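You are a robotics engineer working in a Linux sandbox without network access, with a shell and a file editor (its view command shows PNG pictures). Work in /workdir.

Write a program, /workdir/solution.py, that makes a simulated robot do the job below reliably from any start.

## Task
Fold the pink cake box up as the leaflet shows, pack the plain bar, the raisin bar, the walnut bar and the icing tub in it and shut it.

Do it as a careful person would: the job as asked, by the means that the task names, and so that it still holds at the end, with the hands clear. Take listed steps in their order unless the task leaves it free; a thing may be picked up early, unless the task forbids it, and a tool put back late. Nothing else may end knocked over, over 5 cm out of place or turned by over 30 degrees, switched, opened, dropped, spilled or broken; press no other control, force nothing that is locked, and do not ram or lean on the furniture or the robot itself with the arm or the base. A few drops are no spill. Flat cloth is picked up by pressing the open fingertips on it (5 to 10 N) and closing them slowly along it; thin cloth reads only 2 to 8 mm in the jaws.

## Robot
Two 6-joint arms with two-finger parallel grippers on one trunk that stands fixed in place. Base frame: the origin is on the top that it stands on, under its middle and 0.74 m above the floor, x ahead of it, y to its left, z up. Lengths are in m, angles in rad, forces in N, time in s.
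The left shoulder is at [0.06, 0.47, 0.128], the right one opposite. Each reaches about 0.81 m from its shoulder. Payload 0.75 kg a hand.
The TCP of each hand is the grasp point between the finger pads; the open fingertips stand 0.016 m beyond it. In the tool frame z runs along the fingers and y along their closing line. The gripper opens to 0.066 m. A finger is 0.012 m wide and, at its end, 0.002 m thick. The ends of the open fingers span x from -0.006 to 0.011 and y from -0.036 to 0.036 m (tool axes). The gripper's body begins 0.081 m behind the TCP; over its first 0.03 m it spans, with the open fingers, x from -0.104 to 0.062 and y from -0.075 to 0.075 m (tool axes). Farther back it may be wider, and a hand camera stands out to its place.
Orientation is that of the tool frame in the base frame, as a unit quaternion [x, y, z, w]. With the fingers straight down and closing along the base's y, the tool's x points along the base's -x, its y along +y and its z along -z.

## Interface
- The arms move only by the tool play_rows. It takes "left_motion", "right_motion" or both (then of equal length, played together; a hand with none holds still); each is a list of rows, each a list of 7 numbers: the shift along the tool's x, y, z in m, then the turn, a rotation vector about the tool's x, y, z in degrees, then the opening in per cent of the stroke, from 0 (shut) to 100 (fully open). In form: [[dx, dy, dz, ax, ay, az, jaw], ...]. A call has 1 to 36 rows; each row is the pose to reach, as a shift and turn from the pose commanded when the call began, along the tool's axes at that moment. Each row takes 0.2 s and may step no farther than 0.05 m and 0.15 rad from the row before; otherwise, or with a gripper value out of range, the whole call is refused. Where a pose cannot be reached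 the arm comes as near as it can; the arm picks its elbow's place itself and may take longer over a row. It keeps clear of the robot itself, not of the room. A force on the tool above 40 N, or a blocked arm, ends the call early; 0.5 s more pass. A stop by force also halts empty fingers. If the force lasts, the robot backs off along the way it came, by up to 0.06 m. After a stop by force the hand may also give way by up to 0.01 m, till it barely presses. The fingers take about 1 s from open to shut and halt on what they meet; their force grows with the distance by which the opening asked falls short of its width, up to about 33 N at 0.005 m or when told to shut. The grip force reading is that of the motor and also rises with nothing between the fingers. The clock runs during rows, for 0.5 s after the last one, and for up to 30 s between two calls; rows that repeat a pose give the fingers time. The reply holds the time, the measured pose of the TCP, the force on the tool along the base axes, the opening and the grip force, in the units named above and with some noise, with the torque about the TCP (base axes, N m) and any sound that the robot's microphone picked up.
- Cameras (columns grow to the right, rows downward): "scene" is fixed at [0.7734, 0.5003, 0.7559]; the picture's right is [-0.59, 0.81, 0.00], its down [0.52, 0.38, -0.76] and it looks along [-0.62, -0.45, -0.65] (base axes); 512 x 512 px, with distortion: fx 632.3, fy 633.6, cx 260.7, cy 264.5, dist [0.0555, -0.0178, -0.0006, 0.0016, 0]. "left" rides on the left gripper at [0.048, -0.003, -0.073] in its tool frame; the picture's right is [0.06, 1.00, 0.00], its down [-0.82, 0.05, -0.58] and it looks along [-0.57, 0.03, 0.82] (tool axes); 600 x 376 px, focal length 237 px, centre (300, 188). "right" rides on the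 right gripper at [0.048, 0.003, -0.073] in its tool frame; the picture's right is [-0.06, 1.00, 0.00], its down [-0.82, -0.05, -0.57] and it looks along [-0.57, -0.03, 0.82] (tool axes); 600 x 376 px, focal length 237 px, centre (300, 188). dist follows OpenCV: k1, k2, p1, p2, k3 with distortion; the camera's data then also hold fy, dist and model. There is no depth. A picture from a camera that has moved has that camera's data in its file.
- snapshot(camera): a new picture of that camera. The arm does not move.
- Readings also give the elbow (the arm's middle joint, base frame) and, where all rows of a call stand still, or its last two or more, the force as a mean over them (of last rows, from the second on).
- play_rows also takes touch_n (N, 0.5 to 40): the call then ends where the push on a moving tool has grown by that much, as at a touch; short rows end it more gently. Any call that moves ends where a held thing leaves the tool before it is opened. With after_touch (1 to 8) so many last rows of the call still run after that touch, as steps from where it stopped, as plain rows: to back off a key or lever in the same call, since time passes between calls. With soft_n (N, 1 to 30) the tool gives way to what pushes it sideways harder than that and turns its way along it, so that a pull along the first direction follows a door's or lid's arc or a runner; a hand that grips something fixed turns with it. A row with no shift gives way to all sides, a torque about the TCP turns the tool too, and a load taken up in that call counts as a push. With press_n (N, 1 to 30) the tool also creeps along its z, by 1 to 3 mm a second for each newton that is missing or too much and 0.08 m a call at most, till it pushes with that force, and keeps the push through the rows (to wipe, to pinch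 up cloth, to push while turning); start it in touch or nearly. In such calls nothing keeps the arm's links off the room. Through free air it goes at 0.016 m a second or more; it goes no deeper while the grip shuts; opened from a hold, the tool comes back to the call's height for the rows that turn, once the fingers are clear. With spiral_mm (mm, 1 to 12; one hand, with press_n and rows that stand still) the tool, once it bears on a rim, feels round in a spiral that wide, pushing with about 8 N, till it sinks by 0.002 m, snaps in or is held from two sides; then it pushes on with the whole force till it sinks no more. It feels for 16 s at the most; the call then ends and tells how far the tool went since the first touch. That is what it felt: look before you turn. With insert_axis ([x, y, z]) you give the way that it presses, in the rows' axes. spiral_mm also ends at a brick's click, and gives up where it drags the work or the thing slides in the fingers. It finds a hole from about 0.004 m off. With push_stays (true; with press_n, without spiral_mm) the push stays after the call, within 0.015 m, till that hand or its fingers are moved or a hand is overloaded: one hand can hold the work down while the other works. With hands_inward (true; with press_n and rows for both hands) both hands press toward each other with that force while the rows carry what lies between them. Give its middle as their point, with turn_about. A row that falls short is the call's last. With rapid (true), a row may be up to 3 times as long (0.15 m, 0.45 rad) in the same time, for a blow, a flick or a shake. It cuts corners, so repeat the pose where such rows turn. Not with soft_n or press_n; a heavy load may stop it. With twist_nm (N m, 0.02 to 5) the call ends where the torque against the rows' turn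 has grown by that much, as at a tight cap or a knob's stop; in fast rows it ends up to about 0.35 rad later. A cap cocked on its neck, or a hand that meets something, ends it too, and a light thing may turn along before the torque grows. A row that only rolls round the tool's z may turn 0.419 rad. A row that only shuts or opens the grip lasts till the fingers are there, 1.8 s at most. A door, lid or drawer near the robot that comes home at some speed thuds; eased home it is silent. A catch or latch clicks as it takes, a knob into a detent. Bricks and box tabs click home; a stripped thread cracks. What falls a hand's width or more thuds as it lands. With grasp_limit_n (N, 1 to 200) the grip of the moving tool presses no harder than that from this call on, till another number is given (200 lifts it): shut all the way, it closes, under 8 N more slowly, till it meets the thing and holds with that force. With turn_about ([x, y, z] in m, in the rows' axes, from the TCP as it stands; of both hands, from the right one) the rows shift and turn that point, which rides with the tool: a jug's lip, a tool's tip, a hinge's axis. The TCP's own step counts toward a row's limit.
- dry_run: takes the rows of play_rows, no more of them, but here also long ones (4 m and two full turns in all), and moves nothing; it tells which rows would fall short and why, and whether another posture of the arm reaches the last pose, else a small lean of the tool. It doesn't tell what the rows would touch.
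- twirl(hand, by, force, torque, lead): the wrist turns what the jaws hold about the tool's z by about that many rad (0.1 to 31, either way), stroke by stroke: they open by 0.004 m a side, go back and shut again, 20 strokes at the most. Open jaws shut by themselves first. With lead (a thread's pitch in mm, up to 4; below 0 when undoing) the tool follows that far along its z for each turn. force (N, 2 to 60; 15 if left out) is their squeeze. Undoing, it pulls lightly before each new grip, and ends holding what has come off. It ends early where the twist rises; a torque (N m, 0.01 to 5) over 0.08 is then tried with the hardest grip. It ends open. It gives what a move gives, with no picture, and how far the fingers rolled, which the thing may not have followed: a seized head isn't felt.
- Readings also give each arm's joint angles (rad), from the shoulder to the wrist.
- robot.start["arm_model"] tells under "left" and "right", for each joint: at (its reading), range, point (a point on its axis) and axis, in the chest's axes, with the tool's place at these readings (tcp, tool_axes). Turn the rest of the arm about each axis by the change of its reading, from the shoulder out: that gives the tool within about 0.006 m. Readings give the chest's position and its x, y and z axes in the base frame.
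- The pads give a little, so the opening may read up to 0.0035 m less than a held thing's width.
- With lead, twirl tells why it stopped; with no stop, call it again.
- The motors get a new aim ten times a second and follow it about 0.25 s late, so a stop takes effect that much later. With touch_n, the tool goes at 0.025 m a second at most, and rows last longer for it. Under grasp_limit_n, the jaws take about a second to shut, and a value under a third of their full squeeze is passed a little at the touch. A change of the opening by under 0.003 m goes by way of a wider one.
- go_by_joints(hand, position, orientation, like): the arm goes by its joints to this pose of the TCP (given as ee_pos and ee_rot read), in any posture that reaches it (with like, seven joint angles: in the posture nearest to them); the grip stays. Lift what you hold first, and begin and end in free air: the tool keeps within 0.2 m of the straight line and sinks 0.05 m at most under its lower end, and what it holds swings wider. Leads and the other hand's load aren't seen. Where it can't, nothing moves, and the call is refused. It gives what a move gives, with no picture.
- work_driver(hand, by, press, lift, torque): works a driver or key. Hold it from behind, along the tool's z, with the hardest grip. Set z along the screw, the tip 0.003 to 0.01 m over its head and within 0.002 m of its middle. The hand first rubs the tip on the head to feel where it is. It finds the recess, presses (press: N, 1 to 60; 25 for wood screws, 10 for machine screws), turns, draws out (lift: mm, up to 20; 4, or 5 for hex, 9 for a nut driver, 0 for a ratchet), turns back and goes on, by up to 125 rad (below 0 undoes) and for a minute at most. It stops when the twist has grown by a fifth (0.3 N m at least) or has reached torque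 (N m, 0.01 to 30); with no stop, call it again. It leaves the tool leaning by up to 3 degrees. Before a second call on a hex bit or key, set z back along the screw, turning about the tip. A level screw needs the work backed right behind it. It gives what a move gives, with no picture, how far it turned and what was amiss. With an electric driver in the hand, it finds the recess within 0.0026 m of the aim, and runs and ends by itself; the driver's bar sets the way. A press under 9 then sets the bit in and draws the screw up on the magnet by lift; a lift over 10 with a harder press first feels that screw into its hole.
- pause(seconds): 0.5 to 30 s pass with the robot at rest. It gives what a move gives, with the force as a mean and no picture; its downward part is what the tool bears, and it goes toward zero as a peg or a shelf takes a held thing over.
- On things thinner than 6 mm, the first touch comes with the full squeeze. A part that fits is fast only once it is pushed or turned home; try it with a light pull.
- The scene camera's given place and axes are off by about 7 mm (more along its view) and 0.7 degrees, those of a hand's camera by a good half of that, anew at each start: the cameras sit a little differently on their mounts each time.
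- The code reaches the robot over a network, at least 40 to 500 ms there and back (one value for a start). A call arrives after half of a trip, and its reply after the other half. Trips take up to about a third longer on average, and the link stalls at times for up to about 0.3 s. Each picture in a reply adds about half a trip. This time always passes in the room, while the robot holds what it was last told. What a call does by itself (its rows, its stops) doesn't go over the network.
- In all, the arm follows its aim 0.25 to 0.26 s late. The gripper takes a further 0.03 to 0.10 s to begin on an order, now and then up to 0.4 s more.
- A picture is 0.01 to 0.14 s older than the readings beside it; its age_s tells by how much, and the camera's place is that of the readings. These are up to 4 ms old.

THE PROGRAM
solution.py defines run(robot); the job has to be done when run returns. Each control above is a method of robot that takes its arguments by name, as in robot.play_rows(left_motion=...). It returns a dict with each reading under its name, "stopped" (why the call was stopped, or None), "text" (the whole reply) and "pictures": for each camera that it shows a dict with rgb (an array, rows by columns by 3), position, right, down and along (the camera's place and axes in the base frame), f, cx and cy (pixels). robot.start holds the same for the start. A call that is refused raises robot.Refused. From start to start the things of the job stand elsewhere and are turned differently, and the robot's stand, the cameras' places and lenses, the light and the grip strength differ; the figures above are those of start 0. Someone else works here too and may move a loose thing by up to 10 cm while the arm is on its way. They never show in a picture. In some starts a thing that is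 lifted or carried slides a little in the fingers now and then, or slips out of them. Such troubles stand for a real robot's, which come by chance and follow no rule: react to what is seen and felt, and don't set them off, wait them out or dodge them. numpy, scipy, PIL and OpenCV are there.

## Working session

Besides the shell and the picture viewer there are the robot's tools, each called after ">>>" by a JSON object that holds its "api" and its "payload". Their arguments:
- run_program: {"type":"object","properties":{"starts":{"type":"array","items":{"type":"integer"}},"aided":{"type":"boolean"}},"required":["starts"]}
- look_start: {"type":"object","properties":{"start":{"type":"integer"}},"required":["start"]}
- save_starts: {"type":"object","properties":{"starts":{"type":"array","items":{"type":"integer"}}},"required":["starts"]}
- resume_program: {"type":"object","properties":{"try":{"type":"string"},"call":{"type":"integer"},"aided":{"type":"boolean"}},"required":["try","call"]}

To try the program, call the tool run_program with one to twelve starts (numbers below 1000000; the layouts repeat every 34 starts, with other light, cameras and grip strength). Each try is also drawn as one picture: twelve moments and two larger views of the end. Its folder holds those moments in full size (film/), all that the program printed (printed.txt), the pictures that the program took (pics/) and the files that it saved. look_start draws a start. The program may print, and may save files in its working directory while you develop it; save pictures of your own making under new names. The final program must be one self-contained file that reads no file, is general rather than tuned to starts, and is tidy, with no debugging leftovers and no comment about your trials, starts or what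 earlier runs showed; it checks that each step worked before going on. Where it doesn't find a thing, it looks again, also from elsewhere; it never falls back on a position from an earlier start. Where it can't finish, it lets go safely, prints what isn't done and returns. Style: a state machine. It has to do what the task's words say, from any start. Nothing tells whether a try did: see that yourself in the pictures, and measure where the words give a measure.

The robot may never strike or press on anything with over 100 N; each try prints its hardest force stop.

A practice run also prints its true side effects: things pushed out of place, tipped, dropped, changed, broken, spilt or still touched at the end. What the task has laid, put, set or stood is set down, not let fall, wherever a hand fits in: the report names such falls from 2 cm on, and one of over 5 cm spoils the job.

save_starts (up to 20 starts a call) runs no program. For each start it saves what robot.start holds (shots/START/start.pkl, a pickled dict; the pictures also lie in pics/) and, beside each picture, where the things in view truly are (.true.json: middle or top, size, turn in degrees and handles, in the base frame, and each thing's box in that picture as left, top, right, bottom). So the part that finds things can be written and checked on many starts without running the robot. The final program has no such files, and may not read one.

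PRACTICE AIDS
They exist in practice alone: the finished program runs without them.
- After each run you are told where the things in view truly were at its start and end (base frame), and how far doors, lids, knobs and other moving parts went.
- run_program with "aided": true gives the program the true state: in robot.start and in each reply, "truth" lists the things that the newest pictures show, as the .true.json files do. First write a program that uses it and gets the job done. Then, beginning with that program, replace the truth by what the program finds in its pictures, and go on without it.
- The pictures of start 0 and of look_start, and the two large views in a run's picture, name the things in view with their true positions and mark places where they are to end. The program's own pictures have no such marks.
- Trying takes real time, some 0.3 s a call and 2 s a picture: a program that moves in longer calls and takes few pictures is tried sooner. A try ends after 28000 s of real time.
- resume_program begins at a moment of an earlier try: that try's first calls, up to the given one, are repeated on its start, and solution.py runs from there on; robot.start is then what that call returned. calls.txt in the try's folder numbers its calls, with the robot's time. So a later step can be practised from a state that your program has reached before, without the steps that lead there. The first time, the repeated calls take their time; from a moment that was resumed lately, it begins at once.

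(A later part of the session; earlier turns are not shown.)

```bash
cd /workdir; cat dev/forced.py; cat dev/build.py; cat dev/harness.py; wc -l src/*; diff -r dev/src_051 src
```

```text
import sys,os
sys.path.insert(0,'/workdir/dev')
from lib import *
class J(DevJob):
    def back_wall(s,seconds):
        real=Rig.holds_card
        if s.attempts['fold the back wall']==1: Rig.holds_card=lambda *a: False
        try: DevJob.back_wall(s,seconds)
        finally: Rig.holds_card=real
    def state_wings(s): return 'done'
def run(robot):
    whole(robot,cls=J,talk=True,budget=1400)
"""assembles solution.py from src/"""
import glob,re,sys,ast
text=''.join(open(f).read().rstrip('\n')+'\n' for f in sorted(glob.glob('/workdir/src/p[0-9]*.py')))
text=re.sub(r'\n    def note\(self, \*words\):\n        pass\n','',text)
text=re.sub(r'(?m)^ *self\.note\(.*\n','',text)
text=re.sub(r'\n+(# -{20,})',r'\n\n\n\1',text)
ast.parse(text)
out=sys.argv[1] if len(sys.argv)>1 else '/workdir/solution.py'
open(out,'w').write(text); print(out,len(text.splitlines()),'lines; long:',sum(len(l)>120 for l in text.splitlines()))
import sys,os
sys.path.insert(0,'/workdir/dev')
from lib import *
def run(robot):
    whole(robot,talk=True,budget=1900)
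  129 src/p0_math.py
  102 src/p1_blank.py
  266 src/p2_rig.py
  417 src/p3_vision.py
  154 src/p4_moves.py
  118 src/p5_sight.py
  407 src/p6_steps.py
  179 src/p7_machine.py
 1772 total
diff -r dev/src_051/p2_rig.py src/p2_rig.py
247a248,255
>     def holds_card(self, arm):
>         """Whether card is between the shut fingers; it reads hardly thicker than the noise of one reading."""
>         widths = [arm.width]
>         while np.mean(widths) < 0.8 and len(widths) < 7:
>             self.pause(0.5)
>             widths.append(arm.width)
>         return np.mean(widths) > 0.4
> 
diff -r dev/src_051/p4_moves.py src/p4_moves.py
123c123,126
<         """Let go of whatever the fingers touch and draw the hands back and up, the holding hand last."""
---
>         """Let go of whatever the fingers touch and draw the hands back and up, the holding hand last.
> 
>         A hand whose wrist is bent over is at the lid, and has to get past the wing, lest the lid spring against it.
>         """
124a128,129
>         for arm in self.arms.values():
>             arm.resync()
132,133c137,141
<                 back, jaw = tip - 45 * hand[:, 2] + 5 * UP, min(arm.width + 14, STROKE)
<                 self.rig.move(arm, (tip, hand, jaw), (None,), (back,), step=8, grasp_limit_n=200)
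---
>                 if arm.q[4] < 0:
>                     back, jaw = tip + self.mirrored(arm.side, (-18, 85, 18)), max(arm.width, 44)
>                 else:
>                     back, jaw = tip - 45 * hand[:, 2] + 5 * UP, arm.width + 14
>                 self.rig.move(arm, (tip, hand, min(jaw, STROKE)), (None,), (back,), step=8, grasp_limit_n=200)
diff -r dev/src_051/p6_steps.py src/p6_steps.py
106c106
<         if self.arms[RIGHT].width < 0.5:
---
>         if not self.rig.holds_card(self.arms[RIGHT]):
diff -r dev/src_051/p7_machine.py src/p7_machine.py
65c65
<     def short(self, hinge, angle, task):
---
>     def short(self, hinge, angle, task, slack=2.0):
67c67
<         return self.box.angles[hinge] < angle - 2 * max(self.attempts[task] - 1, 0)
---
>         return self.box.angles[hinge] < angle - slack * max(self.attempts[task] - 1, 0)
94a95
>         """The side walls jam on the ears of a back wall that leans out."""
96c97
<         if not self.short("back", 80, task):
---
>         if not self.short("back", 82.5, task, 0.7):
```

```bash
cd /workdir; cat src/p7_machine.py; sed -n 95,154p src/p4_moves.py; sed -n 55,135p src/p6_steps.py
```

```text
# ---------------------------------------------------------------- the state machine

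LIFTING_PLACE = vec(-52, -100, 25)  # x from the table's edge, y, yaw: the lid is clear of the robot's pole
REGRIPPING_PLACE = vec(-40, -84, 40)
WORKING_PLACE = vec(-30, -95, 0)
PACKING_PLACE = vec(235, -2, 0)  # x from the robot
SIDE_NAMES = {LEFT: "left", RIGHT: "right"}


class Job(Steps):
    """Each state looks at what was last seen, and either makes one more attempt or names the next state."""

    def __init__(self, robot):
        super().__init__(robot)
        self.troubles = (Setback, robot.Refused)
        self.attempts = Counter()
        self.clicks = Counter()
        self.state = "survey"
        self.states = {"survey": self.state_survey, "back wall": self.state_back_wall,
                       "front wall": self.state_front_wall, "ears": self.state_ears,
                       "side walls": self.state_side_walls, "wings": self.state_wings,
                       "packing": self.state_packing, "shutting": self.state_shutting}

    def run(self):
        try:
            while self.state != "done":
                self.state = self.states[self.state]() or self.state
            print("The box is folded, packed and shut.")
        except Failed as failure:
            self.get_clear()
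            names = list(self.states)
            print(f"Giving up: {failure}. Not done: {', '.join(names[names.index(self.state):])}.")

    def get_clear(self):
        for _ in range(3):
            with suppress(*self.troubles):
                self.retreat()
                return

    def tried(self, task, step, *arguments, limit=4):
        """Make one attempt at a task and tell whether it ran through; if not, the hands are drawn clear."""
        if self.attempts[task] >= limit:
            raise Failed(f"could not {task}")
        self.attempts[task] += 1
        try:
            step(*arguments)
            return True
        except self.troubles as trouble:
            print(f"Trying to {task}: {trouble}")
            self.get_clear()
            return False

    def attempt(self, task, step, *arguments, limit=4):
        """Make one attempt at a task, then look at what came of it."""
        before, self.bends = self.box.bent({}), {}
        self.tried(task, step, *arguments, limit=limit)
        expected = self.box.bent(self.bends)
        while not self.tried("look at the box", self.observe, before, expected):
            pass
        del self.attempts["look at the box"]
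        self.note(task, None)

    def short(self, hinge, angle, task, slack=2.0):
        """Whether a crease is short of an angle; each repeated attempt lets a little more pass."""
        return self.box.angles[hinge] < angle - slack * max(self.attempts[task] - 1, 0)

    def astray(self, goal, slack):
        """Whether the box lies off a place by more than a slack at the ends of its side flaps."""
        x, y, yaw = np.abs(self.box.place - goal)
        return x + 205 * sin(yaw) > slack or y > 12

    def line_up(self, place, slack):
        """Bring the box to a place at the table's edge; tells whether it was there already."""
        goal, task = place + vec(self.edge, 0, 0), f"line the box up for the {self.state}"
        if not self.astray(goal, slack + 1.5 * self.attempts[task]):
            return True
        finished = [side for side in SIDES if self.box.rolled(side)]
        self.attempt(task, *((self.slide_tray, finished[0]) if finished else (self.drag,)), goal, limit=8)
        return False

    def at_packing_place(self):
        if not self.astray(PACKING_PLACE, 24):
            return True
        self.attempt("slide the tray to the things", self.slide_tray, LEFT, PACKING_PLACE, limit=8)
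        return False

    def state_survey(self):
        if self.tried("find the blank", self.find) and self.tried("survey the blank", self.survey, limit=3):
            return "back wall"
        return None

    def state_back_wall(self):
        """The side walls jam on the ears of a back wall that leans out."""
        task = "fold the back wall"
        if not self.short("back", 82.5, task, 0.7):
            return "front wall"
        if self.line_up(LIFTING_PLACE, 12) if self.box.angles["back"] < 20 else self.line_up(REGRIPPING_PLACE, 20):
            self.attempt(task, self.back_wall, 28 if self.attempts[task] else 16, limit=6)
        return None

    def state_front_wall(self):
        task = "fold the front wall"
        if not self.short("front", 86, task):
            return "ears"
        if self.line_up(WORKING_PLACE, 8):
            self.attempt(task, self.front_wall, 153 if self.box.angles["front"] > 65 else 147, limit=5)
        return None

    def state_ears(self):
        for side in SIDES:
            task = f"fold the {SIDE_NAMES[side]} ears"
            walls = [wall for wall in ("front", "back") if self.short((wall + " ear", side), 74, task)]
            if walls:
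                if self.line_up(WORKING_PLACE, 25):
                    self.attempt(task, self.ears, side, walls, 154 + 2 * min(self.attempts[task], 3), limit=5)
                return None
        return "side walls"

    def state_side_walls(self):
        """A rolled wall holds only once both of its tabs have been heard to click."""
        for side in SIDES:
            name, clicks = SIDE_NAMES[side], self.rig.clicks
            if self.box.rolled(side):
                if self.clicks[side] >= 2 or self.attempts[f"latch the {name} wall"] >= 3:
                    continue
                self.attempt(f"latch the {name} wall", self.latch, side)
            else:
                self.clicks[side] = 0
                leaning = [wall for wall in ("front", "back") if self.short(wall, 80, "stand the walls up")]
                if leaning and not self.box.rolled(-side) and self.attempts["stand the walls up"] < 3:
                    self.attempt("stand the walls up", self.ears, -side, leaning, 130)
                elif self.box.angles["outer", side] > 25 or self.line_up(WORKING_PLACE, 9):
                    self.attempt(f"roll the {name} wall", self.side_wall, side, limit=6)
            self.clicks[side] += self.rig.clicks - clicks
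            return None
        return "wings"

    def state_wings(self):
        if not all(map(self.box.rolled, SIDES)):
            return "side walls"
        for side in SIDES:
            task = f"fold the {SIDE_NAMES[side]} wing"
            if self.short(("wing", side), 86, task):
                if self.at_packing_place():
                    self.attempt(task, self.wing, side, 4 * (self.box.angles["wing", side] > 70), limit=5)
                return None
        return "packing"

    def state_packing(self):
        if not all(map(self.box.rolled, SIDES)):
            return "side walls"
        for name in SLOTS:
            if name not in self.packed:
                task = f"pack the {name}"
                if self.at_packing_place():
                    self.attempt(task, self.pack, name, self.attempts[task], limit=6)
                    thing = self.in_box(name)
                    if thing:
                        self.packed[name] = thing
                return None
        return "shutting"

    def state_shutting(self):
        """The lid stays down only while the tuck is caught behind the front wall."""
        angles, task = self.box.angles, "crease the tuck"
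        if angles["back"] + angles["lid"] > 176:
            return "done"
        if angles["tuck"] > 30 and angles["lid"] > 5:
            self.attempt("shut the lid", self.shut, limit=5)
        elif angles["lid"] > -20 or self.at_packing_place():
            more = 14 * min(self.attempts[task], 2) if angles["lid"] > 10 else 0
            self.attempt(task, self.crease, more, limit=5)
        return None


def run(robot):
    Job(robot).run()
        arm = self.arms[side]
        start, hand = arm.pose()
        tips = [start + self.mirrored(side, offset) for offset in offsets]
        rows = arm.line([(start, hand), (tips[0],)], 8)
        self.rig.play({arm: rows + arm.line([(tip,) for tip in tips[1:]], 25, after=rows)})

    def hold(self, side, x, y, attitude):
        """Pin the card to the table with the shut fingertips."""
        self.enter(side, self.station(side, (x, y, 8), attitude), (0, 20, 100))
        self.rig.pin(self.arms[side], HOLDING_FORCE)
        self.rig.holder = self.arms[side], HOLDING_FORCE

    def release(self, side):
        """Take a pressing hand off the card."""
        self.rig.holder = None
        self.leave(side, (0, 0, 25), (0, 0, 65), (0, 20, 110))

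    def both(self, postures):
        """Take both hands, open, to postures high over the table."""
        for arm in self.arms.values():
            if arm.q[4] < 0:
                self.rig.swing(arm, PARKED)
        self.rig.play({arm: arm.sweep(postures[side], STROKE) for side, arm in self.arms.items()})

    def park(self):
        self.both({side: PARKED for side in SIDES})

    def retreat(self):
        """Let go of whatever the fingers touch and draw the hands back and up, the holding hand last.

        A hand whose wrist is bent over is at the lid, and has to get past the wing, lest the lid spring against it.
        """
        holder, self.rig.holder = self.rig.holder, None
        for arm in self.arms.values():
            arm.resync()
        if holder:
            self.rig.pin(*holder)
        for arm in sorted(self.arms.values(), key=lambda arm: bool(holder) and arm is holder[0]):
            tip, hand = arm.pose()
            if holder and arm is holder[0]:
                self.release(arm.side)
            elif tip[2] < 220:
                if arm.q[4] < 0:
                    back, jaw = tip + self.mirrored(arm.side, (-18, 85, 18)), max(arm.width, 44)
                else:
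                    back, jaw = tip - 45 * hand[:, 2] + 5 * UP, arm.width + 14
                self.rig.move(arm, (tip, hand, min(jaw, STROKE)), (None,), (back,), step=8, grasp_limit_n=200)
                self.rig.move(arm, (back + max(160 - back[2], 40) * UP,))

    def viewpoint(self, side, target, hand, distance, slant=15):
        """The posture in which a hand's camera sees a point; at a slant of 28 it lies between the fingertips."""
        camera = target - distance * hand @ vec(-sin(slant), 0, cos(slant))
        return self.arms[side].posture(camera - hand @ camera_mount(side)[0], hand)

    def look_from(self, side, *viewpoint):
        self.rig.swing(self.arms[side], self.viewpoint(side, *viewpoint), STROKE)
        return self.rig.look(self.arms[side])

    def note(self, *words):
        pass
    def slide_tray(self, side, goal):
        """Slide the tray to a place by a finished side wall."""
        def grip(jaw):
            return self.station(side, (0, 93.5, 38), (0, 86, 90), jaw)

        self.enter(side, grip(44), (0, 0, 70))
        self.follow(side, [grip(0)] * 3)
        self.box = Box(*goal, self.box.angles)
        self.follow(side, [grip(0)], 8, 3)
        self.follow(side, [grip(30)] * 2)
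        self.leave(side, (0, 0, 30), (0, 20, 110))

    def back_wall(self, seconds):
        """Tip the blank over the table's edge, slip a finger under the lid, raise it, grip it and overbend the wall."""
        def spatula(wall, lid, jaw):
            point = (ramp(wall, (10, 55), (-131, -145)), ramp(wall, (10, 55), (77, 71)), -jaw / 60)
            attitude = (ramp(wall, (15, 70), (8, -33)), ramp(wall, (15, 60), (30, 0)), ramp(wall, (5, 55), (-50, -90)))
            return self.station(RIGHT, point, attitude, jaw, "lid", {"back": wall, "lid": lid}, (0, 0, -1))

        def under(x, y):
            return self.station(RIGHT, (x, y, 9.5), (10, 28.5, -52), STROKE, finger=(0, 0, -1))

        def fold(wall):
            force = vec(sin(wall), 0, cos(wall)) * ramp(wall, (80, 110, 150), (3.5, 5.5, 8))
            return self.pushing(RIGHT, spatula(wall, min(82 - wall, 0), 0), force)

        wall, lid = self.box.angles["back"], self.box.angles["lid"]
        self.bends = {"back": 83, "lid": -40} | {("back ear", side): -24 for side in SIDES}
        if wall < 20:
            tipping = self.station(LEFT, (99, -72, -13), (10, 54, 0))
            self.enter(LEFT, self.station(LEFT, (102, -72, 10), (10, 54, 0)), (0, 20, 70))
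            self.follow(LEFT, [tipping], 2.5)
            self.bear(LEFT, tipping[0] + UP, -UP)
            self.note("seesaw")
            self.enter(RIGHT, under(-133, 135), (0, 0, 120), -1)
            self.follow(RIGHT, [under(-131, 78)], 10)
            self.note("under")
            self.leave(LEFT, (0, 0, 18), (0, 0, 60))
            self.hold(LEFT, 24, 5, (30, 52, 0))
            self.glance()
            self.note("held")
            self.follow(RIGHT, [spatula(angle, 0, 60) for angle in range(20, 71, 10)])
        else:
            self.hold(LEFT, 24, 5, (30, 52, 0))
            tip, hand, _ = spatula(wall, lid, 0)
            normal = self.mirrored(RIGHT, (sin(wall + lid), 0, cos(wall + lid)))
            aside = normal * np.clip(self.box.angles["wing", RIGHT] / 3, -8, 8)
            self.enter(RIGHT, (tip + aside, hand, STROKE), (-15, 76, 17), -1)
            self.follow(RIGHT, [spatula(wall, lid, 0)] * 3)
        self.follow(RIGHT, [spatula(75, 0, 4 * (wall < 20))] + [spatula(75, 0, 0)] * 4)
        self.note("gripped")
        if not self.rig.holds_card(self.arms[RIGHT]):
            raise Setback("the lid is not between the fingers")
        with self.straining():
            self.follow(RIGHT, [fold(angle) for angle in np.linspace(80, 148, 8)])
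            self.bear(RIGHT, spatula(159, -77, 0)[0], -UP)
            self.rig.pause(seconds)
        self.note("overbent", {"back": 157, "lid": -75})
        self.follow(RIGHT, [spatula(angle, 81 - angle, 0) for angle in (145, 130, 115, 100)]
                    + [self.station(RIGHT, (-145, 71, 0), (-33, 0, -90), 44, "lid", {"back": 94, "lid": -26})])
        self.leave(RIGHT, (-8, 35, 8), (-18, 80, 18), (0, 80, 130))
        self.release(LEFT)

    def front_wall(self, deepest):
        """Come up under the front wall where it hangs over the edge, and push it over."""
        def push(angle):
            radius = ramp(angle, (10, 90), (52, 44))
            gap = ramp(angle, (90, 140), (5, 1.5))
            point = (61 + radius * cos(angle) + gap * sin(angle), 15, 1 + radius * sin(angle) - gap * cos(angle))
            return self.station(RIGHT, point, (45, ramp(angle, (90, 160), (40, 55)), 0))

        self.bends = {"front": 91} | {("front ear", side): -18 for side in SIDES}
        self.hold(LEFT, -18, 55, (15, 54, 0))
        self.enter(RIGHT, self.station(RIGHT, (135, 15, -18), (45, 40, 0)))
        self.follow(RIGHT, [self.station(RIGHT, (114, 15, -14), (45, 40, 0))] + [push(a) for a in range(15, 76, 15)])
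        with self.straining():
            self.track(RIGHT, [push(angle) for angle in (90, 105, 120, 133, 143)], limit=16)
            self.bear(RIGHT, push(deepest)[0], (-sin(deepest), 0, cos(deepest)))
            self.rig.pause(15)
        self.note("overbent", {"front": 152})
        self.follow(RIGHT, [push(a) for a in range(140, 79, -15)])
```

```bash
cd /workdir; cat dev/lib.py; ls runs | tail -8
```

```text
"""development: loads src/p*.py into one namespace"""
import glob,pickle,json,sys,os,time
for _f in sorted(glob.glob('/workdir/src/p[0-9]*.py')): exec(compile(open(_f).read(),_f,'exec'))
np.set_printoptions(precision=1,suppress=True,linewidth=170)
def overlay(view,box,name=None,col=(255,255,0)):
    im=cv2.resize(np.ascontiguousarray(view.rgb[...,::-1]),None,fx=2,fy=2,interpolation=cv2.INTER_CUBIC)
    for P in box.outlines().values():
        for a,b in zip(P,np.roll(P,-1,0)):
            Q=a+(b-a)*np.linspace(0,1,12)[:,None]; Q=Q[(Q-view.place)@view.axes[:,2]>15]
            if len(Q)>1: cv2.polylines(im,[np.round((view.project(Q)*2+.5)*8).astype(np.int32)],False,col,1,cv2.LINE_AA,3)
    if name: cv2.imwrite(name,im)
    return im
TN={'front wall':'front','back wall':'back','lid':'lid','tuck flap':'tuck'}
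for _n,_s in(('left',-1),('right',1)):
    for _a,_b in(('front ear','front ear'),('back ear','back ear'),('lid wing','wing'),('outer wall','outer'),('wall top','top'),('inner wall','inner')): TN[f'{_n} {_a}']=(_b,_s)
def sn(k): return k if isinstance(k,str) else {'front ear':'fe','back ear':'be','outer':'out','inner':'in'}.get(k[0],k[0])+'+-'[k[1]<0]
class Spy:
    """counts calls, keeps truth, saves the job's state for resuming"""
    def __init__(s,robot,resume=None):
        s.r=robot; s.start=robot.start; s.Refused=robot.Refused; s.n=0; s.T={}; s.states={}; s.log=[]; s.resume=resume; s.job=None; s.keep(robot.start)
    only=None
    def keep(s,r):
        for t in r.get('truth') or []: s.T[t['name'].replace('pink cake box ','')]=dict(t,n=s.n)
    def __getattr__(s,name):
        def call(**kw):
            s.n+=1; r=getattr(s.r,name)(**kw); s.keep(r)
            if r.get('stopped'): print(f'  STOP[{s.n}]',r['stopped'][:110])
            for k in r:
                if 'out of reach' in k: print(f'  SHORT[{s.n}]',k[:5],str(r[k])[:120])
                if 'sound' in k or 'heard' in k: print(f'  SOUND[{s.n}]',k,r[k])
            if name=='snapshot':
                c=kw['camera']; cv2.imwrite(f'{s.n:03d}_{c}.png',r['pictures'][c]['rgb'][...,::-1])
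            s.log.append((s.n,name,{k:v for k,v in r.items() if k not in('pictures','truth','text')},{c:{k:v for k,v in p.items() if k!='rgb'} for c,p in r.get('pictures',{}).items()},s.truebox() if s.T else None,{a.side:a.errors.copy() for a in s.job.arms.values()} if s.job else None,{k:dict(t) for k,t in s.T.items()} if name=='snapshot' else None,(s.job.box.place.copy(),dict(s.job.box.angles),s.job.state,s.job.edge) if s.job and s.job.box and name=='snapshot' else None))
            return r
        return call
    def attach(s,job):
        s.job=job
        if s.resume:
            st=pickle.load(open(f'/workdir/runs/{s.resume[0]}/state{s.resume[1]}.pkl','rb')); s.n=s.resume[1]
            s.T={**st['T'],**{k:dict(v,n=s.n) for k,v in s.T.items()}}
            for side,d in st['arms'].items(): job.arms[side].__dict__.update(d)
            for k,v in st['job'].items(): setattr(job,k,v)
            job.box=Box(*st['box'][0],st['box'][1]); job.rig.scene_pose=st['scene']; job.packed={k:Thing(*t) for k,t in st.get('packed',{}).items()}
        return job
    def mark(s,tag='',quiet=False):
        j=s.job
        pickle.dump(dict(T=s.T,arms={k:dict(a.__dict__) for k,a in j.arms.items()},box=(j.box.place,j.box.angles),scene=j.rig.scene_pose,packed={k:tuple(t) for k,t in j.packed.items()},
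            job={k:v for k,v in j.__dict__.items() if k not in('rig','arms','box','views','troubles','pics','marks','states','talk','packed','budget') and not callable(v)}),open(f'state{s.n}.pkl','wb'))
        pickle.dump(s.log,open('log.pkl','wb')); quiet or print(f'MARK {s.n} {tag}')
    def truebox(s):
        b=s.T['pink cake box']; return vec(b['centre'][0]*1000,b['centre'][1]*1000,wrap(b['yaw']-90,180)),{TN[k]:t['now'] for k,t in s.T.items() if k in TN},b['tilt'],b['centre'][2]*1000
    def tr(s,tag='',every=False):
        p,A,tilt,z=s.truebox()
        print(f'[{s.n}] {tag} box{p}'+(f' tilt{tilt} z{z:.0f}' if tilt or z>1.5 else ''),' '.join(f"{sn(TN[k])}={t['now']:.0f}" for k,t in s.T.items() if k in TN and (t['n']==s.n or every and t['n']>=s.n-5) and abs(t['now'])>1.5 and (not s.only or sn(TN[k]).rstrip('+-') in s.only)))
    def st(s,arm,tag=''):
        b=s.job.box; p=b.axes.T@(arm.pose()[0]-b.at(0,0,0)); print(f'[{s.n}] {tag} {arm.name[0]} tip{p} F{b.axes.T@arm.force} w{arm.width:.0f}')
    def sync(s):
        p,A,_,_=s.truebox(); s.job.box=Box(*p,A); return s.job.box
class DevJob(Job):
    """vision drives; the truth is only logged"""
    off=np.zeros(3)
    def note(s,tag,*more):
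        d=s.rig.robot
        if more and more[0] is None:
            print('==',tag,s.attempts[tag],f"t={s.rig.reply['clock']:.0f}",end=' ')
            if d.T:
                d.tr('',True); p,A,_,_=d.truebox(); fresh={TN[k] for k,t in d.T.items() if k in TN and t['n']>=d.n-5}
                print('   seen',s.box.place-s.off-p,' '.join(f'{sn(k)}={s.box.angles[k]:.0f}/{A[k]:.0f}' for k in fresh if abs(s.box.angles[k]-A[k])>5))
                if 'pack' in tag: items(d)
            else: print(f'[{d.n}]',s.box.place,' '.join(f'{sn(k)}={a:.0f}' for k,a in s.box.angles.items() if abs(a)>3))
            d.mark('',True)
            if s.rig.reply['clock']>s.budget: raise Failed('dev budget')
            return
        more=[m for m in more if not isinstance(m,dict)]
        if more: print(tag,*more); return
        if s.pics: s.rig.look()
        if d.T and (s.pics or s.talk): d.tr('  '+tag)
        for a in s.arms.values():
            if s.talk and a.pose()[0][2]<170 and np.abs(a.q-s.seen.get(a.side,0)).max()>.006: d.st(a,'   '+tag*(not d.T))
            s.seen[a.side]=a.q
        if s.marks: d.mark('',True)
    pics=marks=talk=False; budget=1650; seen={}
    def survey(s):
        Job.survey(s); d=s.rig.robot
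        if d.T: s.off=s.box.place-d.truebox()[0]; print('gauge',s.off,'edge',s.edge)
        d.mark('surveyed')
    def glance(s):
        Job.glance(s); d=s.rig.robot
        if d.T: print('   glance',s.box.place-s.off-d.truebox()[0])
    def told(s,tag,name,t):
        d=s.rig.robot; print(f'   [{d.n}] {tag}',t.place,f'h{t.heading:.0f} s{t.score:.2f}',('err',t.place-s.off*(1,1,0)-item(d,name)[0]) if name in d.T else '')
    def seek(s,name): t=Job.seek(s,name); s.told('seek',name,t); return t
    def spot(s,name,thing): t,off=Job.spot(s,name,thing); s.told('spot',name,t); return t,off
    def in_box(s,name): t=Job.in_box(s,name); print('   in box',t); return t
def begin(robot,resume=None):
    d=Spy(robot,resume); j=d.attach(DevJob(d)); return d,j,j.rig,j.arms[LEFT],j.arms[RIGHT]
def item(d,name):
    t=d.T[name]; return vec(t['centre'][0]*1000,t['centre'][1]*1000,t['foot_top_z'][0]*1000),(-90 if 'tub' in name else wrap(t['yaw']+90,180)-90)
def items(d):
    b=Box(*d.truebox()[0])
    print('items',' | '.join(f"{n[:3]}{b.axes.T@(1000*vec(*d.T[n]['centre'])-b.at(0,0,0))} y{wrap(d.T[n]['yaw']-90-b.place[2],180):.0f} t{d.T[n]['tilt']}" for n in SLOTS if n in d.T and d.T[n]['n']>=d.n-5))
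def whole(robot,resume=None,cls=None,**opts):
    """runs the machine; prints go to out.txt, only a digest to the reply"""
    import traceback,contextlib
    with open('out.txt','w',buffering=1) as f, contextlib.redirect_stdout(f):
        d=Spy(robot,resume); j=d.attach((cls or DevJob)(d)); j.__dict__.update(opts); t0=time.time()
        try:
            if resume: j.observe(j.box,j.box)
            j.run(); end='END'
        except Exception as e: end='FAILED '+repr(e); traceback.print_exc(file=f)
        j.box and d.mark('end')
    print(end,j.state,{k:v for k,v in j.attempts.items() if v>1},f"t={j.rig.reply['clock']:.0f} real {time.time()-t0:.0f}s")
053_start1131
053_start1132
053_start1133
054_start1133
055_start1110
055_start1120
055_start1129
055_start1133
```

```bash
cd /workdir; sed -i "s/def state_wings(s): return 'done'/def state_front_wall(s): return 'done'/" dev/forced.py; cat dev/forced.py; cp dev/forced.py solution.py
```

```text
import sys,os
sys.path.insert(0,'/workdir/dev')
from lib import *
class J(DevJob):
    def back_wall(s,seconds):
        real=Rig.holds_card
        if s.attempts['fold the back wall']==1: Rig.holds_card=lambda *a: False
        try: DevJob.back_wall(s,seconds)
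        finally: Rig.holds_card=real
    def state_front_wall(s): return 'done'
def run(robot):
    whole(robot,cls=J,talk=True,budget=1400)
```

>>> {"api": "run_program", "payload": {"starts": [1133,1129,1120,1110], "aided": true}}

```text
start 1133: the program ran to its end; ended at 334 s after 129 calls; force stops 0; side effects: none; picture: runs/056_start1133/film.png
truly, at the start (base frame, m): pink cake box middle [0.197, -0.042, 0.001], turned 105.0 degrees; plain bar middle [0.277, 0.281, 0.02], turned 89.0 degrees; pink cake box inside top [0.193, -0.043, 0.002], turned 105.0 degrees; raisin bar middle [0.206, 0.298, 0.02], turned 81.0 degrees; walnut bar middle [0.133, 0.291, 0.02], turned 90.0 degrees; icing tub middle [0.065, 0.301, 0.021], turned 86.0 degrees; pink cake box left inner wall middle [0.244, -0.222, 0.001], turned to 0.0 degrees (shut 90.0, open 0.0); small cutting board middle [0.172, 0.293, 0.005], turned 86.0 degrees; pink cake box left wall top middle [0.236, -0.193, 0.001], turned to 0.0 degrees (shut 90.0, open 0.0); pink cake box left front ear middle [0.312, -0.137, 0.001], turned to -0.0 degrees (shut 90.0, open 0.0); pink cake box left outer wall middle [0.228, -0.163, 0.001], turned to 0.0 degrees (shut 90.0, open 0.0); pink cake box left back ear middle [0.142, -0.181, 0.001], turned to 0.0 degrees (shut 90.0, open 0.0)
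truly, at the end (base frame, m): pink cake box middle [0.309, -0.09, 0.001], turned 127.0 degrees; plain bar middle [0.277, 0.281, 0.02], turned 89.0 degrees; pink cake box inside top [0.306, -0.092, 0.002], turned 127.0 degrees; raisin bar middle [0.206, 0.298, 0.02], turned 81.0 degrees; walnut bar middle [0.133, 0.291, 0.02], turned 90.0 degrees; icing tub middle [0.065, 0.301, 0.021], turned 86.0 degrees; pink cake box left lid wing middle [0.288, -0.241, 0.106], turned to 11.1 degrees (shut 90.0, open 0.0); small cutting board middle [0.172, 0.293, 0.005], turned 86.0 degrees; pink cake box tuck flap middle [0.176, -0.19, 0.166], turned to -0.0 degrees (shut 90.0, open 0.0)
truly, parts that move: pink cake box left inner wall turns from 90 (shut) to 0 (open) degrees: 0 at the start, -1 to 0 on the way, -1 at the end; pink cake box left wall top turns from 90 (shut) to 0 (open) degrees: 0 at the start, -1 to 1.4 on the way, -1 at the end; pink cake box left front ear turns from 90 (shut) to 0 (open) degrees: -0 at the start, -0 to -0 on the way, -0 at the end; pink cake box left outer wall turns from 90 (shut) to 0 (open) degrees: 0 at the start, -0.2 to 0.3 on the way, 0 at the end; pink cake box left back ear turns from 90 (shut) to 0 (open) degrees: 0 at the start, -33.8 to 9.5 on the way, -16.8 at the end; pink cake box back wall turns from 90 (shut) to 0 (open) degrees: -0 at the start, -1.3 to 151.3 on the way, 81.1 at the end; pink cake box front wall turns from 90 (shut) to 0 (open) degrees: 0 at the start, -0.9 to 2.8 on the way, 1.3 at the end; pink cake box left lid wing turns from 90 (shut) to 0 (open) degrees: 0 at the start, 0 to 23.7 on the way, 11.1 at the end
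END done {'line the box up for the back wall': 2, 'fold the back wall': 2} t=333 real 491s

start 1129: the program ran to its end; ended at 350 s after 134 calls; force stops 0; side effects: none; picture: runs/056_start1129/film.png
truly, at the start (base frame, m): pink cake box middle [0.229, -0.129, 0.001], turned 77.0 degrees; plain bar middle [0.249, 0.244, 0.02], turned 80.0 degrees; pink cake box inside top [0.225, -0.128, 0.002], turned 77.0 degrees; raisin bar middle [0.182, 0.272, 0.02], turned 72.0 degrees; walnut bar middle [0.109, 0.276, 0.02], turned 81.0 degrees; icing tub middle [0.043, 0.297, 0.021], turned 77.0 degrees; pink cake box left front ear middle [0.287, -0.266, 0.001], turned to -0.0 degrees (shut 90.0, open 0.0); pink cake box left inner wall middle [0.187, -0.309, 0.001], turned to 0.0 degrees (shut 90.0, open 0.0); pink cake box left wall top middle [0.194, -0.28, 0.001], turned to 0.0 degrees (shut 90.0, open 0.0); pink cake box left outer wall middle [0.201, -0.25, 0.001], turned to 0.0 degrees (shut 90.0, open 0.0); pink cake box front wall middle [0.316, -0.149, 0.001], turned to 0.0 degrees (shut 90.0, open 0.0); pink cake box left back ear middle [0.116, -0.226, 0.001], turned to 0.0 degrees (shut 90.0, open 0.0); small cutting board middle [0.148, 0.272, 0.005], turned 77.0 degrees
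truly, at the end (base frame, m): pink cake box middle [0.311, -0.09, 0.001], turned 129.0 degrees; plain bar middle [0.249, 0.244, 0.02], turned 80.0 degrees; pink cake box inside top [0.308, -0.092, 0.002], turned 129.0 degrees; raisin bar middle [0.182, 0.272, 0.02], turned 72.0 degrees; walnut bar middle [0.109, 0.276, 0.02], turned 81.0 degrees; icing tub middle [0.043, 0.297, 0.021], turned 77.0 degrees; pink cake box left lid wing middle [0.297, -0.241, 0.107], turned to 12.6 degrees (shut 90.0, open 0.0); pink cake box tuck flap middle [0.184, -0.193, 0.167], turned to -0.0 degrees (shut 90.0, open 0.0)
truly, parts that move: pink cake box left front ear turns from 90 (shut) to 0 (open) degrees: -0 at the start, -0 to -0 on the way, -0 at the end; pink cake box left inner wall turns from 90 (shut) to 0 (open) degrees: 0 at the start, 0 to 0 on the way, -0 at the end; pink cake box left wall top turns from 90 (shut) to 0 (open) degrees: 0 at the start, 0 to 1.1 on the way, 0.8 at the end; pink cake box left outer wall turns from 90 (shut) to 0 (open) degrees: 0 at the start, -0.3 to 0.1 on the way, 0 at the end; pink cake box front wall turns from 90 (shut) to 0 (open) degrees: 0 at the start, -0.6 to 5.5 on the way, 1.3 at the end; pink cake box left back ear turns from 90 (shut) to 0 (open) degrees: 0 at the start, -40.8 to 0.7 on the way, -20.9 at the end; pink cake box back wall turns from 90 (shut) to 0 (open) degrees: -0 at the start, -0.8 to 152.8 on the way, 82.3 at the end; pink cake box right outer wall turns from 90 (shut) to 0 (open) degrees: 0 at the start, -0.1 to 1.7 on the way, 0 at the end
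END done {'line the box up for the back wall': 2, 'fold the back wall': 2} t=349 real 502s

start 1120: the program ran to its end; ended at 340 s after 134 calls; force stops 0; side effects: none; picture: runs/056_start1120/film.png
truly, at the start (base frame, m): pink cake box middle [0.147, -0.031, 0.001], turned 108.0 degrees; plain bar middle [0.205, 0.285, 0.02], turned 93.0 degrees; pink cake box inside top [0.143, -0.033, 0.002], turned 108.0 degrees; raisin bar middle [0.133, 0.297, 0.02], turned 85.0 degrees; walnut bar middle [0.061, 0.285, 0.02], turned 94.0 degrees; icing tub middle [-0.008, 0.289, 0.021], turned 90.0 degrees; pink cake box front wall middle [0.232, -0.004, 0.001], turned to 0.0 degrees (shut 90.0, open 0.0); pink cake box left front ear middle [0.267, -0.119, 0.001], turned to -0.0 degrees (shut 90.0, open 0.0); pink cake box right front ear middle [0.194, 0.11, 0.001], turned to -0.0 degrees (shut 90.0, open 0.0); pink cake box left outer wall middle [0.185, -0.15, 0.001], turned to 0.0 degrees (shut 90.0, open 0.0); pink cake box right outer wall middle [0.109, 0.087, 0.001], turned to 0.0 degrees (shut 90.0, open 0.0); pink cake box left wall top middle [0.194, -0.179, 0.001], turned to 0.0 degrees (shut 90.0, open 0.0); pink cake box right wall top middle [0.099, 0.116, 0.001], turned to 0.0 degrees (shut 90.0, open 0.0); pink cake box left inner wall middle [0.204, -0.208, 0.001], turned to 0.0 degrees (shut 90.0, open 0.0); pink cake box back wall middle [0.061, -0.059, 0.001], turned to -0.0 degrees (shut 90.0, open 0.0); pink cake box right inner wall middle [0.09, 0.145, 0.001], turned to 0.0 degrees (shut 90.0, open 0.0)
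truly, at the end (base frame, m): pink cake box middle [0.26, -0.089, 0.001], turned 131.0 degrees; plain bar middle [0.205, 0.285, 0.02], turned 93.0 degrees; pink cake box inside top [0.257, -0.092, 0.002], turned 131.0 degrees; raisin bar middle [0.133, 0.297, 0.02], turned 85.0 degrees; walnut bar middle [0.061, 0.285, 0.02], turned 94.0 degrees; icing tub middle [-0.008, 0.289, 0.021], turned 90.0 degrees; pink cake box left lid wing middle [0.245, -0.246, 0.104], turned to 8.8 degrees (shut 90.0, open 0.0); pink cake box tuck flap middle [0.129, -0.203, 0.161], turned to -0.0 degrees (shut 90.0, open 0.0)
truly, parts that move: pink cake box front wall turns from 90 (shut) to 0 (open) degrees: 0 at the start, -0.7 to 6.6 on the way, 1.3 at the end; pink cake box left front ear turns from 90 (shut) to 0 (open) degrees: -0 at the start, -0 to -0 on the way, 0 at the end; pink cake box right front ear turns from 90 (shut) to 0 (open) degrees: -0 at the start, -0 to 2.6 on the way, 1.1 at the end; pink cake box left outer wall turns from 90 (shut) to 0 (open) degrees: 0 at the start, -0.2 to 0.2 on the way, 0.1 at the end; pink cake box right outer wall turns from 90 (shut) to 0 (open) degrees: 0 at the start, -0.2 to 0.3 on the way, 0 at the end; pink cake box left wall top turns from 90 (shut) to 0 (open) degrees: 0 at the start, -0.6 to 1.1 on the way, -0.6 at the end; pink cake box right wall top turns from 90 (shut) to 0 (open) degrees: 0 at the start, -0.4 to 0.9 on the way, 0.8 at the end; pink cake box left inner wall turns from 90 (shut) to 0 (open) degrees: 0 at the start, -0.9 to 0 on the way, -0.9 at the end
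END done {'line the box up for the back wall': 2, 'fold the back wall': 2} t=340 real 487s

start 1110: the program ran to its end; ended at 298 s after 105 calls; force stops 0; side effects: none; picture: runs/056_start1110/film.png
truly, at the start (base frame, m): pink cake box middle [0.188, -0.152, 0.001], turned 81.0 degrees; plain bar middle [0.252, 0.292, 0.02], turned 100.0 degrees; pink cake box inside top [0.184, -0.151, 0.002], turned 81.0 degrees; raisin bar middle [0.18, 0.296, 0.02], turned 92.0 degrees; walnut bar middle [0.109, 0.275, 0.02], turned 101.0 degrees; icing tub middle [0.04, 0.272, 0.021], turned 97.0 degrees; pink cake box left front ear middle [0.257, -0.285, 0.001], turned to -0.0 degrees (shut 90.0, open 0.0); pink cake box left inner wall middle [0.16, -0.336, 0.001], turned to 0.0 degrees (shut 90.0, open 0.0); pink cake box left wall top middle [0.164, -0.306, 0.001], turned to 0.0 degrees (shut 90.0, open 0.0); pink cake box left outer wall middle [0.169, -0.275, 0.001], turned to 0.0 degrees (shut 90.0, open 0.0); small cutting board middle [0.148, 0.285, 0.005], turned 97.0 degrees; pink cake box front wall middle [0.276, -0.166, 0.001], turned to 0.0 degrees (shut 90.0, open 0.0); pink cake box left back ear middle [0.083, -0.257, 0.001], turned to 0.0 degrees (shut 90.0, open 0.0)
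truly, at the end (base frame, m): pink cake box middle [0.297, -0.103, 0.001], turned 113.0 degrees; plain bar middle [0.252, 0.292, 0.02], turned 100.0 degrees; pink cake box inside top [0.293, -0.105, 0.002], turned 113.0 degrees; raisin bar middle [0.18, 0.296, 0.02], turned 92.0 degrees; walnut bar middle [0.109, 0.275, 0.02], turned 101.0 degrees; icing tub middle [0.04, 0.272, 0.021], turned 97.0 degrees; pink cake box left lid wing middle [0.241, -0.245, 0.104], turned to 10.5 degrees (shut 90.0, open 0.0); small cutting board middle [0.148, 0.285, 0.005], turned 97.0 degrees
truly, parts that move: pink cake box left front ear turns from 90 (shut) to 0 (open) degrees: -0 at the start, -0 to -0 on the way, 0 at the end; pink cake box left inner wall turns from 90 (shut) to 0 (open) degrees: 0 at the start, 0 to 0 on the way, -0 at the end; pink cake box left wall top turns from 90 (shut) to 0 (open) degrees: 0 at the start, 0 to 0.4 on the way, 0.3 at the end; pink cake box left outer wall turns from 90 (shut) to 0 (open) degrees: 0 at the start, -0.4 to 0.3 on the way, 0.1 at the end; pink cake box front wall turns from 90 (shut) to 0 (open) degrees: 0 at the start, -0.8 to 7.4 on the way, 1.2 at the end; pink cake box left back ear turns from 90 (shut) to 0 (open) degrees: 0 at the start, -56.1 to 12.1 on the way, -30.6 at the end; pink cake box back wall turns from 90 (shut) to 0 (open) degrees: -0 at the start, -1.1 to 158.4 on the way, 85.5 at the end; pink cake box right outer wall turns from 90 (shut) to 0 (open) degrees: 0 at the start, -0.1 to 1.7 on the way, 0.1 at the end
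END done {'fold the back wall': 2} t=297 real 436s
```

```bash
cd /workdir; cp dev/solution_051.py solution.py; for s in 1133 1129 1120 1110; do echo "#### $s"; cut -c1-200 runs/056_start$s/out.txt | tail -45; done
```

```text
#### 1133
survey [1.4 0.6 1.4 1.1 2.5 0.5 0.9 0.9 1.  0.4 1.  1.1 1.1 1.2 0.8 0.6]
gauge [-0.8 -1.1 -0.4] edge 353.5
MARK 37 surveyed
== line the box up for the back wall 1 t=116 [53]  box[302. -96.  26.] 
   seen [ 0.3 -0.2  0.2] 
[60]   seesaw box[304. -97.  25.] tilt14 z13 
[60]     l tip[ 99.4 -72.8 -11.3] F[0.3 1.4 2.3] w0
[65]   under box[306. -91.  22.] tilt16 z15 
[65]     r tip[-113.8  -62.3   31.7] F[ 3.8 -0.5 -1.9] w66
   glance [ 0.7 -0.5  0.2]
[72]   held box[300. -87.  20.] be-=10 back=12 wing-=9
[72]     l tip[22.8 -1.8  6.4] F[ 1.5  4.2 25.3] w0
[74]   gripped box[299. -87.  18.] be-=3 back=74 wing-=8
[74]     r tip[-84.3 -70.   81.9] F[ 1.4  0.8 -0.2] w1
Trying to fold the back wall: the lid is not between the fingers
== fold the back wall 1 t=192 [85]  box[299. -87.  18.] be-=3 back=29 wing-=11
   seen [0.2 0.4 0.3] lid=-8/-0 back=36/29
== line the box up for the back wall 2 t=238 [102]  box[306. -88.  37.] be-=3 back=29 wing-=11
   seen [ 1.1  0.4 -0. ] 
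[114]   gripped box[306. -90.  36.] tilt1 z2 be-=3 back=72 wing-=8 lid=3
[114]     r tip[-81.8 -73.   76.9] F[ 0.6 -2.3 -8.8] w1
[114]     l tip[21.4  2.9  6.9] F[ 1.6  2.5 25.5] w0
[119]   overbent box[309. -90.  37.] be-=-34 back=151 wing-=5 lid=-71
[119]     r tip[ -9.7 -76.1  46.4] F[ 1.3 -2.2  9. ] w1
[119]     l tip[23.9  1.8  6.8] F[ 1.2  0.8 26.2] w0
== fold the back wall 2 t=333 [129]  box[309. -90.  37.] be-=-17 back=81 wing-=11 lid=-33 be+=-17
   seen [0.3 1.1 0.4] 
The box is folded, packed and shut.
MARK 129 end
#### 1129
survey [0.8 0.9 0.9 1.5 1.6 0.7 0.6 1.1 1.6 1.  0.9 1.4 2.8 1.7 1.1 0.9]
gauge [ 3.8 -1.1 -0.3] edge 357.5
MARK 37 surveyed
== line the box up for the back wall 1 t=124 [56]  box[ 298. -101.   25.] 
   seen [0.9 0.1 0.2] 
[62]   seesaw box[ 301. -101.   24.] tilt16 z16 
[62]     l tip[ 99.9 -72.7 -12.9] F[ 0.4 -1.4  1.3] w0
[67]   under box[303. -98.  22.] tilt19 z18 
[67]     r tip[-111.8  -62.4   33.2] F[ 2.  -0.6 -2.4] w66
   glance [-0.1 -1.2  0.2]
[74]   held box[ 303. -100.   22.] back=14 lid=3 wing-=29
[74]     l tip[18.9  8.5  5.2] F[ 0.1  5.1 25. ] w0
[76]   gripped box[ 303. -101.   22.] back=73 lid=3 wing-=8
[76]     r tip[-83.  -69.8  83.3] F[ 2.2 -1.2 -0.7] w1
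[76]     l tip[19.2  8.   5.8] F[ 0.1  3.  23.7] w0
Trying to fold the back wall: the lid is not between the fingers
== fold the back wall 1 t=201 [87]  box[ 303. -100.   22.] back=29 wing-=12
   seen [1.5 1.1 0.1] lid=-10/-0 back=37/29 wing+=-9/0 be-=-10/1
== line the box up for the back wall 2 t=253 [108]  box[309. -90.  38.] back=29 wing-=12
   seen [0.  0.6 0.4] lid=-7/-0 back=35/29 wing-=5/12 be-=-5/1
[119]   gripped box[309. -91.  38.] tilt1 z1 back=69 lid=7 wing-=8
[119]     r tip[-83.7 -71.8  74.3] F[ 2.4 -0.8 -9.5] w1
[119]     l tip[23.6  5.   6.2] F[ 0.2  2.7 26.2] w0
[124]   overbent box[311. -91.  39.] be-=-41 back=153 lid=-73 wing-=6
[124]     r tip[-10.  -73.1  46.3] F[ 0.1 -0.6 12.3] w1
[124]     l tip[25.4  5.   5.5] F[-0.9 -0.4 25.4] w0
== fold the back wall 2 t=349 [134]  box[311. -90.  39.] be-=-21 back=82 lid=-33 be+=-21 wing-=13
   seen [ 0.4  0.6 -0.1] 
The box is folded, packed and shut.
MARK 134 end
#### 1120
survey [0.9 1.  1.3 1.4 1.4 1.3 0.9 0.7 1.7 1.4 1.1 0.8 1.3 1.4 0.8 1.3]
gauge [ 0.8 -1.9 -0.7] edge 303.5
MARK 37 surveyed
== line the box up for the back wall 1 t=128 [60]  box[248. -94.  27.] 
   seen [-0.2 -0.3 -0.2] 
[68]   seesaw box[253. -94.  25.] tilt16 z16 
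[68]     l tip[100.4 -72.  -13.1] F[-0.2 -0.2  2.1] w0
[73]   under box[254. -90.  23.] tilt19 z18 
[73]     r tip[-112.6  -63.5   32.7] F[ 1.4 -1.6 -1.1] w66
   glance [ 0.4 -0.2  0.3]
[80]   held box[251. -92.  24.] back=16 wing-=22 lid=2
[80]     r tip[-112.9  -68.8   32.6] F[-0.2 -0.5 -1.3] w66
[80]     l tip[18.4  6.8  5.1] F[-0.3 -1.7 24.8] w0
[82]   gripped box[251. -92.  24.] back=76 wing-=4
[82]     r tip[-81.4 -71.8  83.2] F[ 1.6 -2.2 -0.1] w1
Trying to fold the back wall: the lid is not between the fingers
== fold the back wall 1 t=204 [93]  box[252. -91.  24.] back=30 wing-=8
   seen [-0.3  0.8  0.2] wing+=-6/-1 be-=-6/-0
== line the box up for the back wall 2 t=252 [112]  box[258. -90.  41.] back=30 wing-=8
   seen [-0.   0.9 -0.2] 
[120]   gripped box[258. -92.  40.] tilt2 z3 front=2 back=70 wing-=7 lid=4
[120]     r tip[-83.8 -73.5  75.1] F[  0.4  -1.1 -10.8] w1
[120]     l tip[21.9  1.5  6.1] F[ 1.5  4.1 25.3] w0
[124]   overbent box[262. -91.  41.] back=148 be-=-26 wing-=4 lid=-66
[124]     r tip[-11.1 -76.7  46.8] F[ 0.2 -2.   6.9] w1
[124]     l tip[24.   0.2  6.2] F[ 1.2  2.3 25.3] w0
== fold the back wall 2 t=340 [134]  box[260. -89.  41.] back=78 be-=-12 wing-=9 lid=-32 be+=-12
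   seen [-0.2  0.4  0.3] wing+=-6/-1
The box is folded, packed and shut.
MARK 134 end
#### 1110
survey [1.9 1.  2.5 0.7 2.  1.5 1.  2.  1.5 0.8 1.  1.1 2.1 2.4 0.6 1.1]
gauge [-4.9  0.   0.7] edge 345.5
MARK 37 surveyed
== line the box up for the back wall 1 t=141 [56]  box[ 295. -103.   24.] 
   seen [-1.2  1.2 -0. ] 
Trying to fold the back wall: the left hand does not get to its place
== fold the back wall 1 t=174 [68]  box[ 292. -103.   25.] 
   seen [-1.6  0.8 -0.2] 
[73]   seesaw box[ 295. -103.   24.] tilt18 z20 
[73]     l tip[100.4 -70.3 -13.6] F[-0.4 -0.2  2.1] w0
[78]   under box[ 297. -103.   23.] tilt23 z25 
[78]     r tip[-114.8  -60.2   34. ] F[ 2.6 -0.8 -1.7] w66
[78]     l tip[ 98.5 -69.2 -17.9] F[-0.   0.1  1.3] w0
   glance [-1.9  0.7 -0.4]
[86]   held box[ 295. -105.   21.] be-=12 back=21 lid=3 wing-=16
[86]     l tip[21.7 11.   5.2] F[ 1.5 -0.6 25.3] w0
[88]   gripped box[ 295. -105.   20.] back=74 lid=2 wing-=7
[88]     r tip[-84.9 -68.6  83.7] F[ 2.3 -0.7  0.3] w1
[88]     l tip[21.3 11.3  5.4] F[ 0.9 -0.5 25.4] w0
[95]   overbent box[ 299. -103.   24.] be-=-55 back=158 be+=-63 lid=-85 wing-=6
[95]     r tip[ -8.4 -69.9  49. ] F[-1.4 -1.3 22.6] w2
[95]     l tip[24.9 12.5  4.6] F[ 2.6  0.6 23.9] w0
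== fold the back wall 2 t=297 [105]  box[ 297. -103.   23.] be-=-31 back=86 be+=-35 lid=-41 wing-=10
   seen [-1.7  0.6 -0.4] 
The box is folded, packed and shut.
MARK 105 end
```

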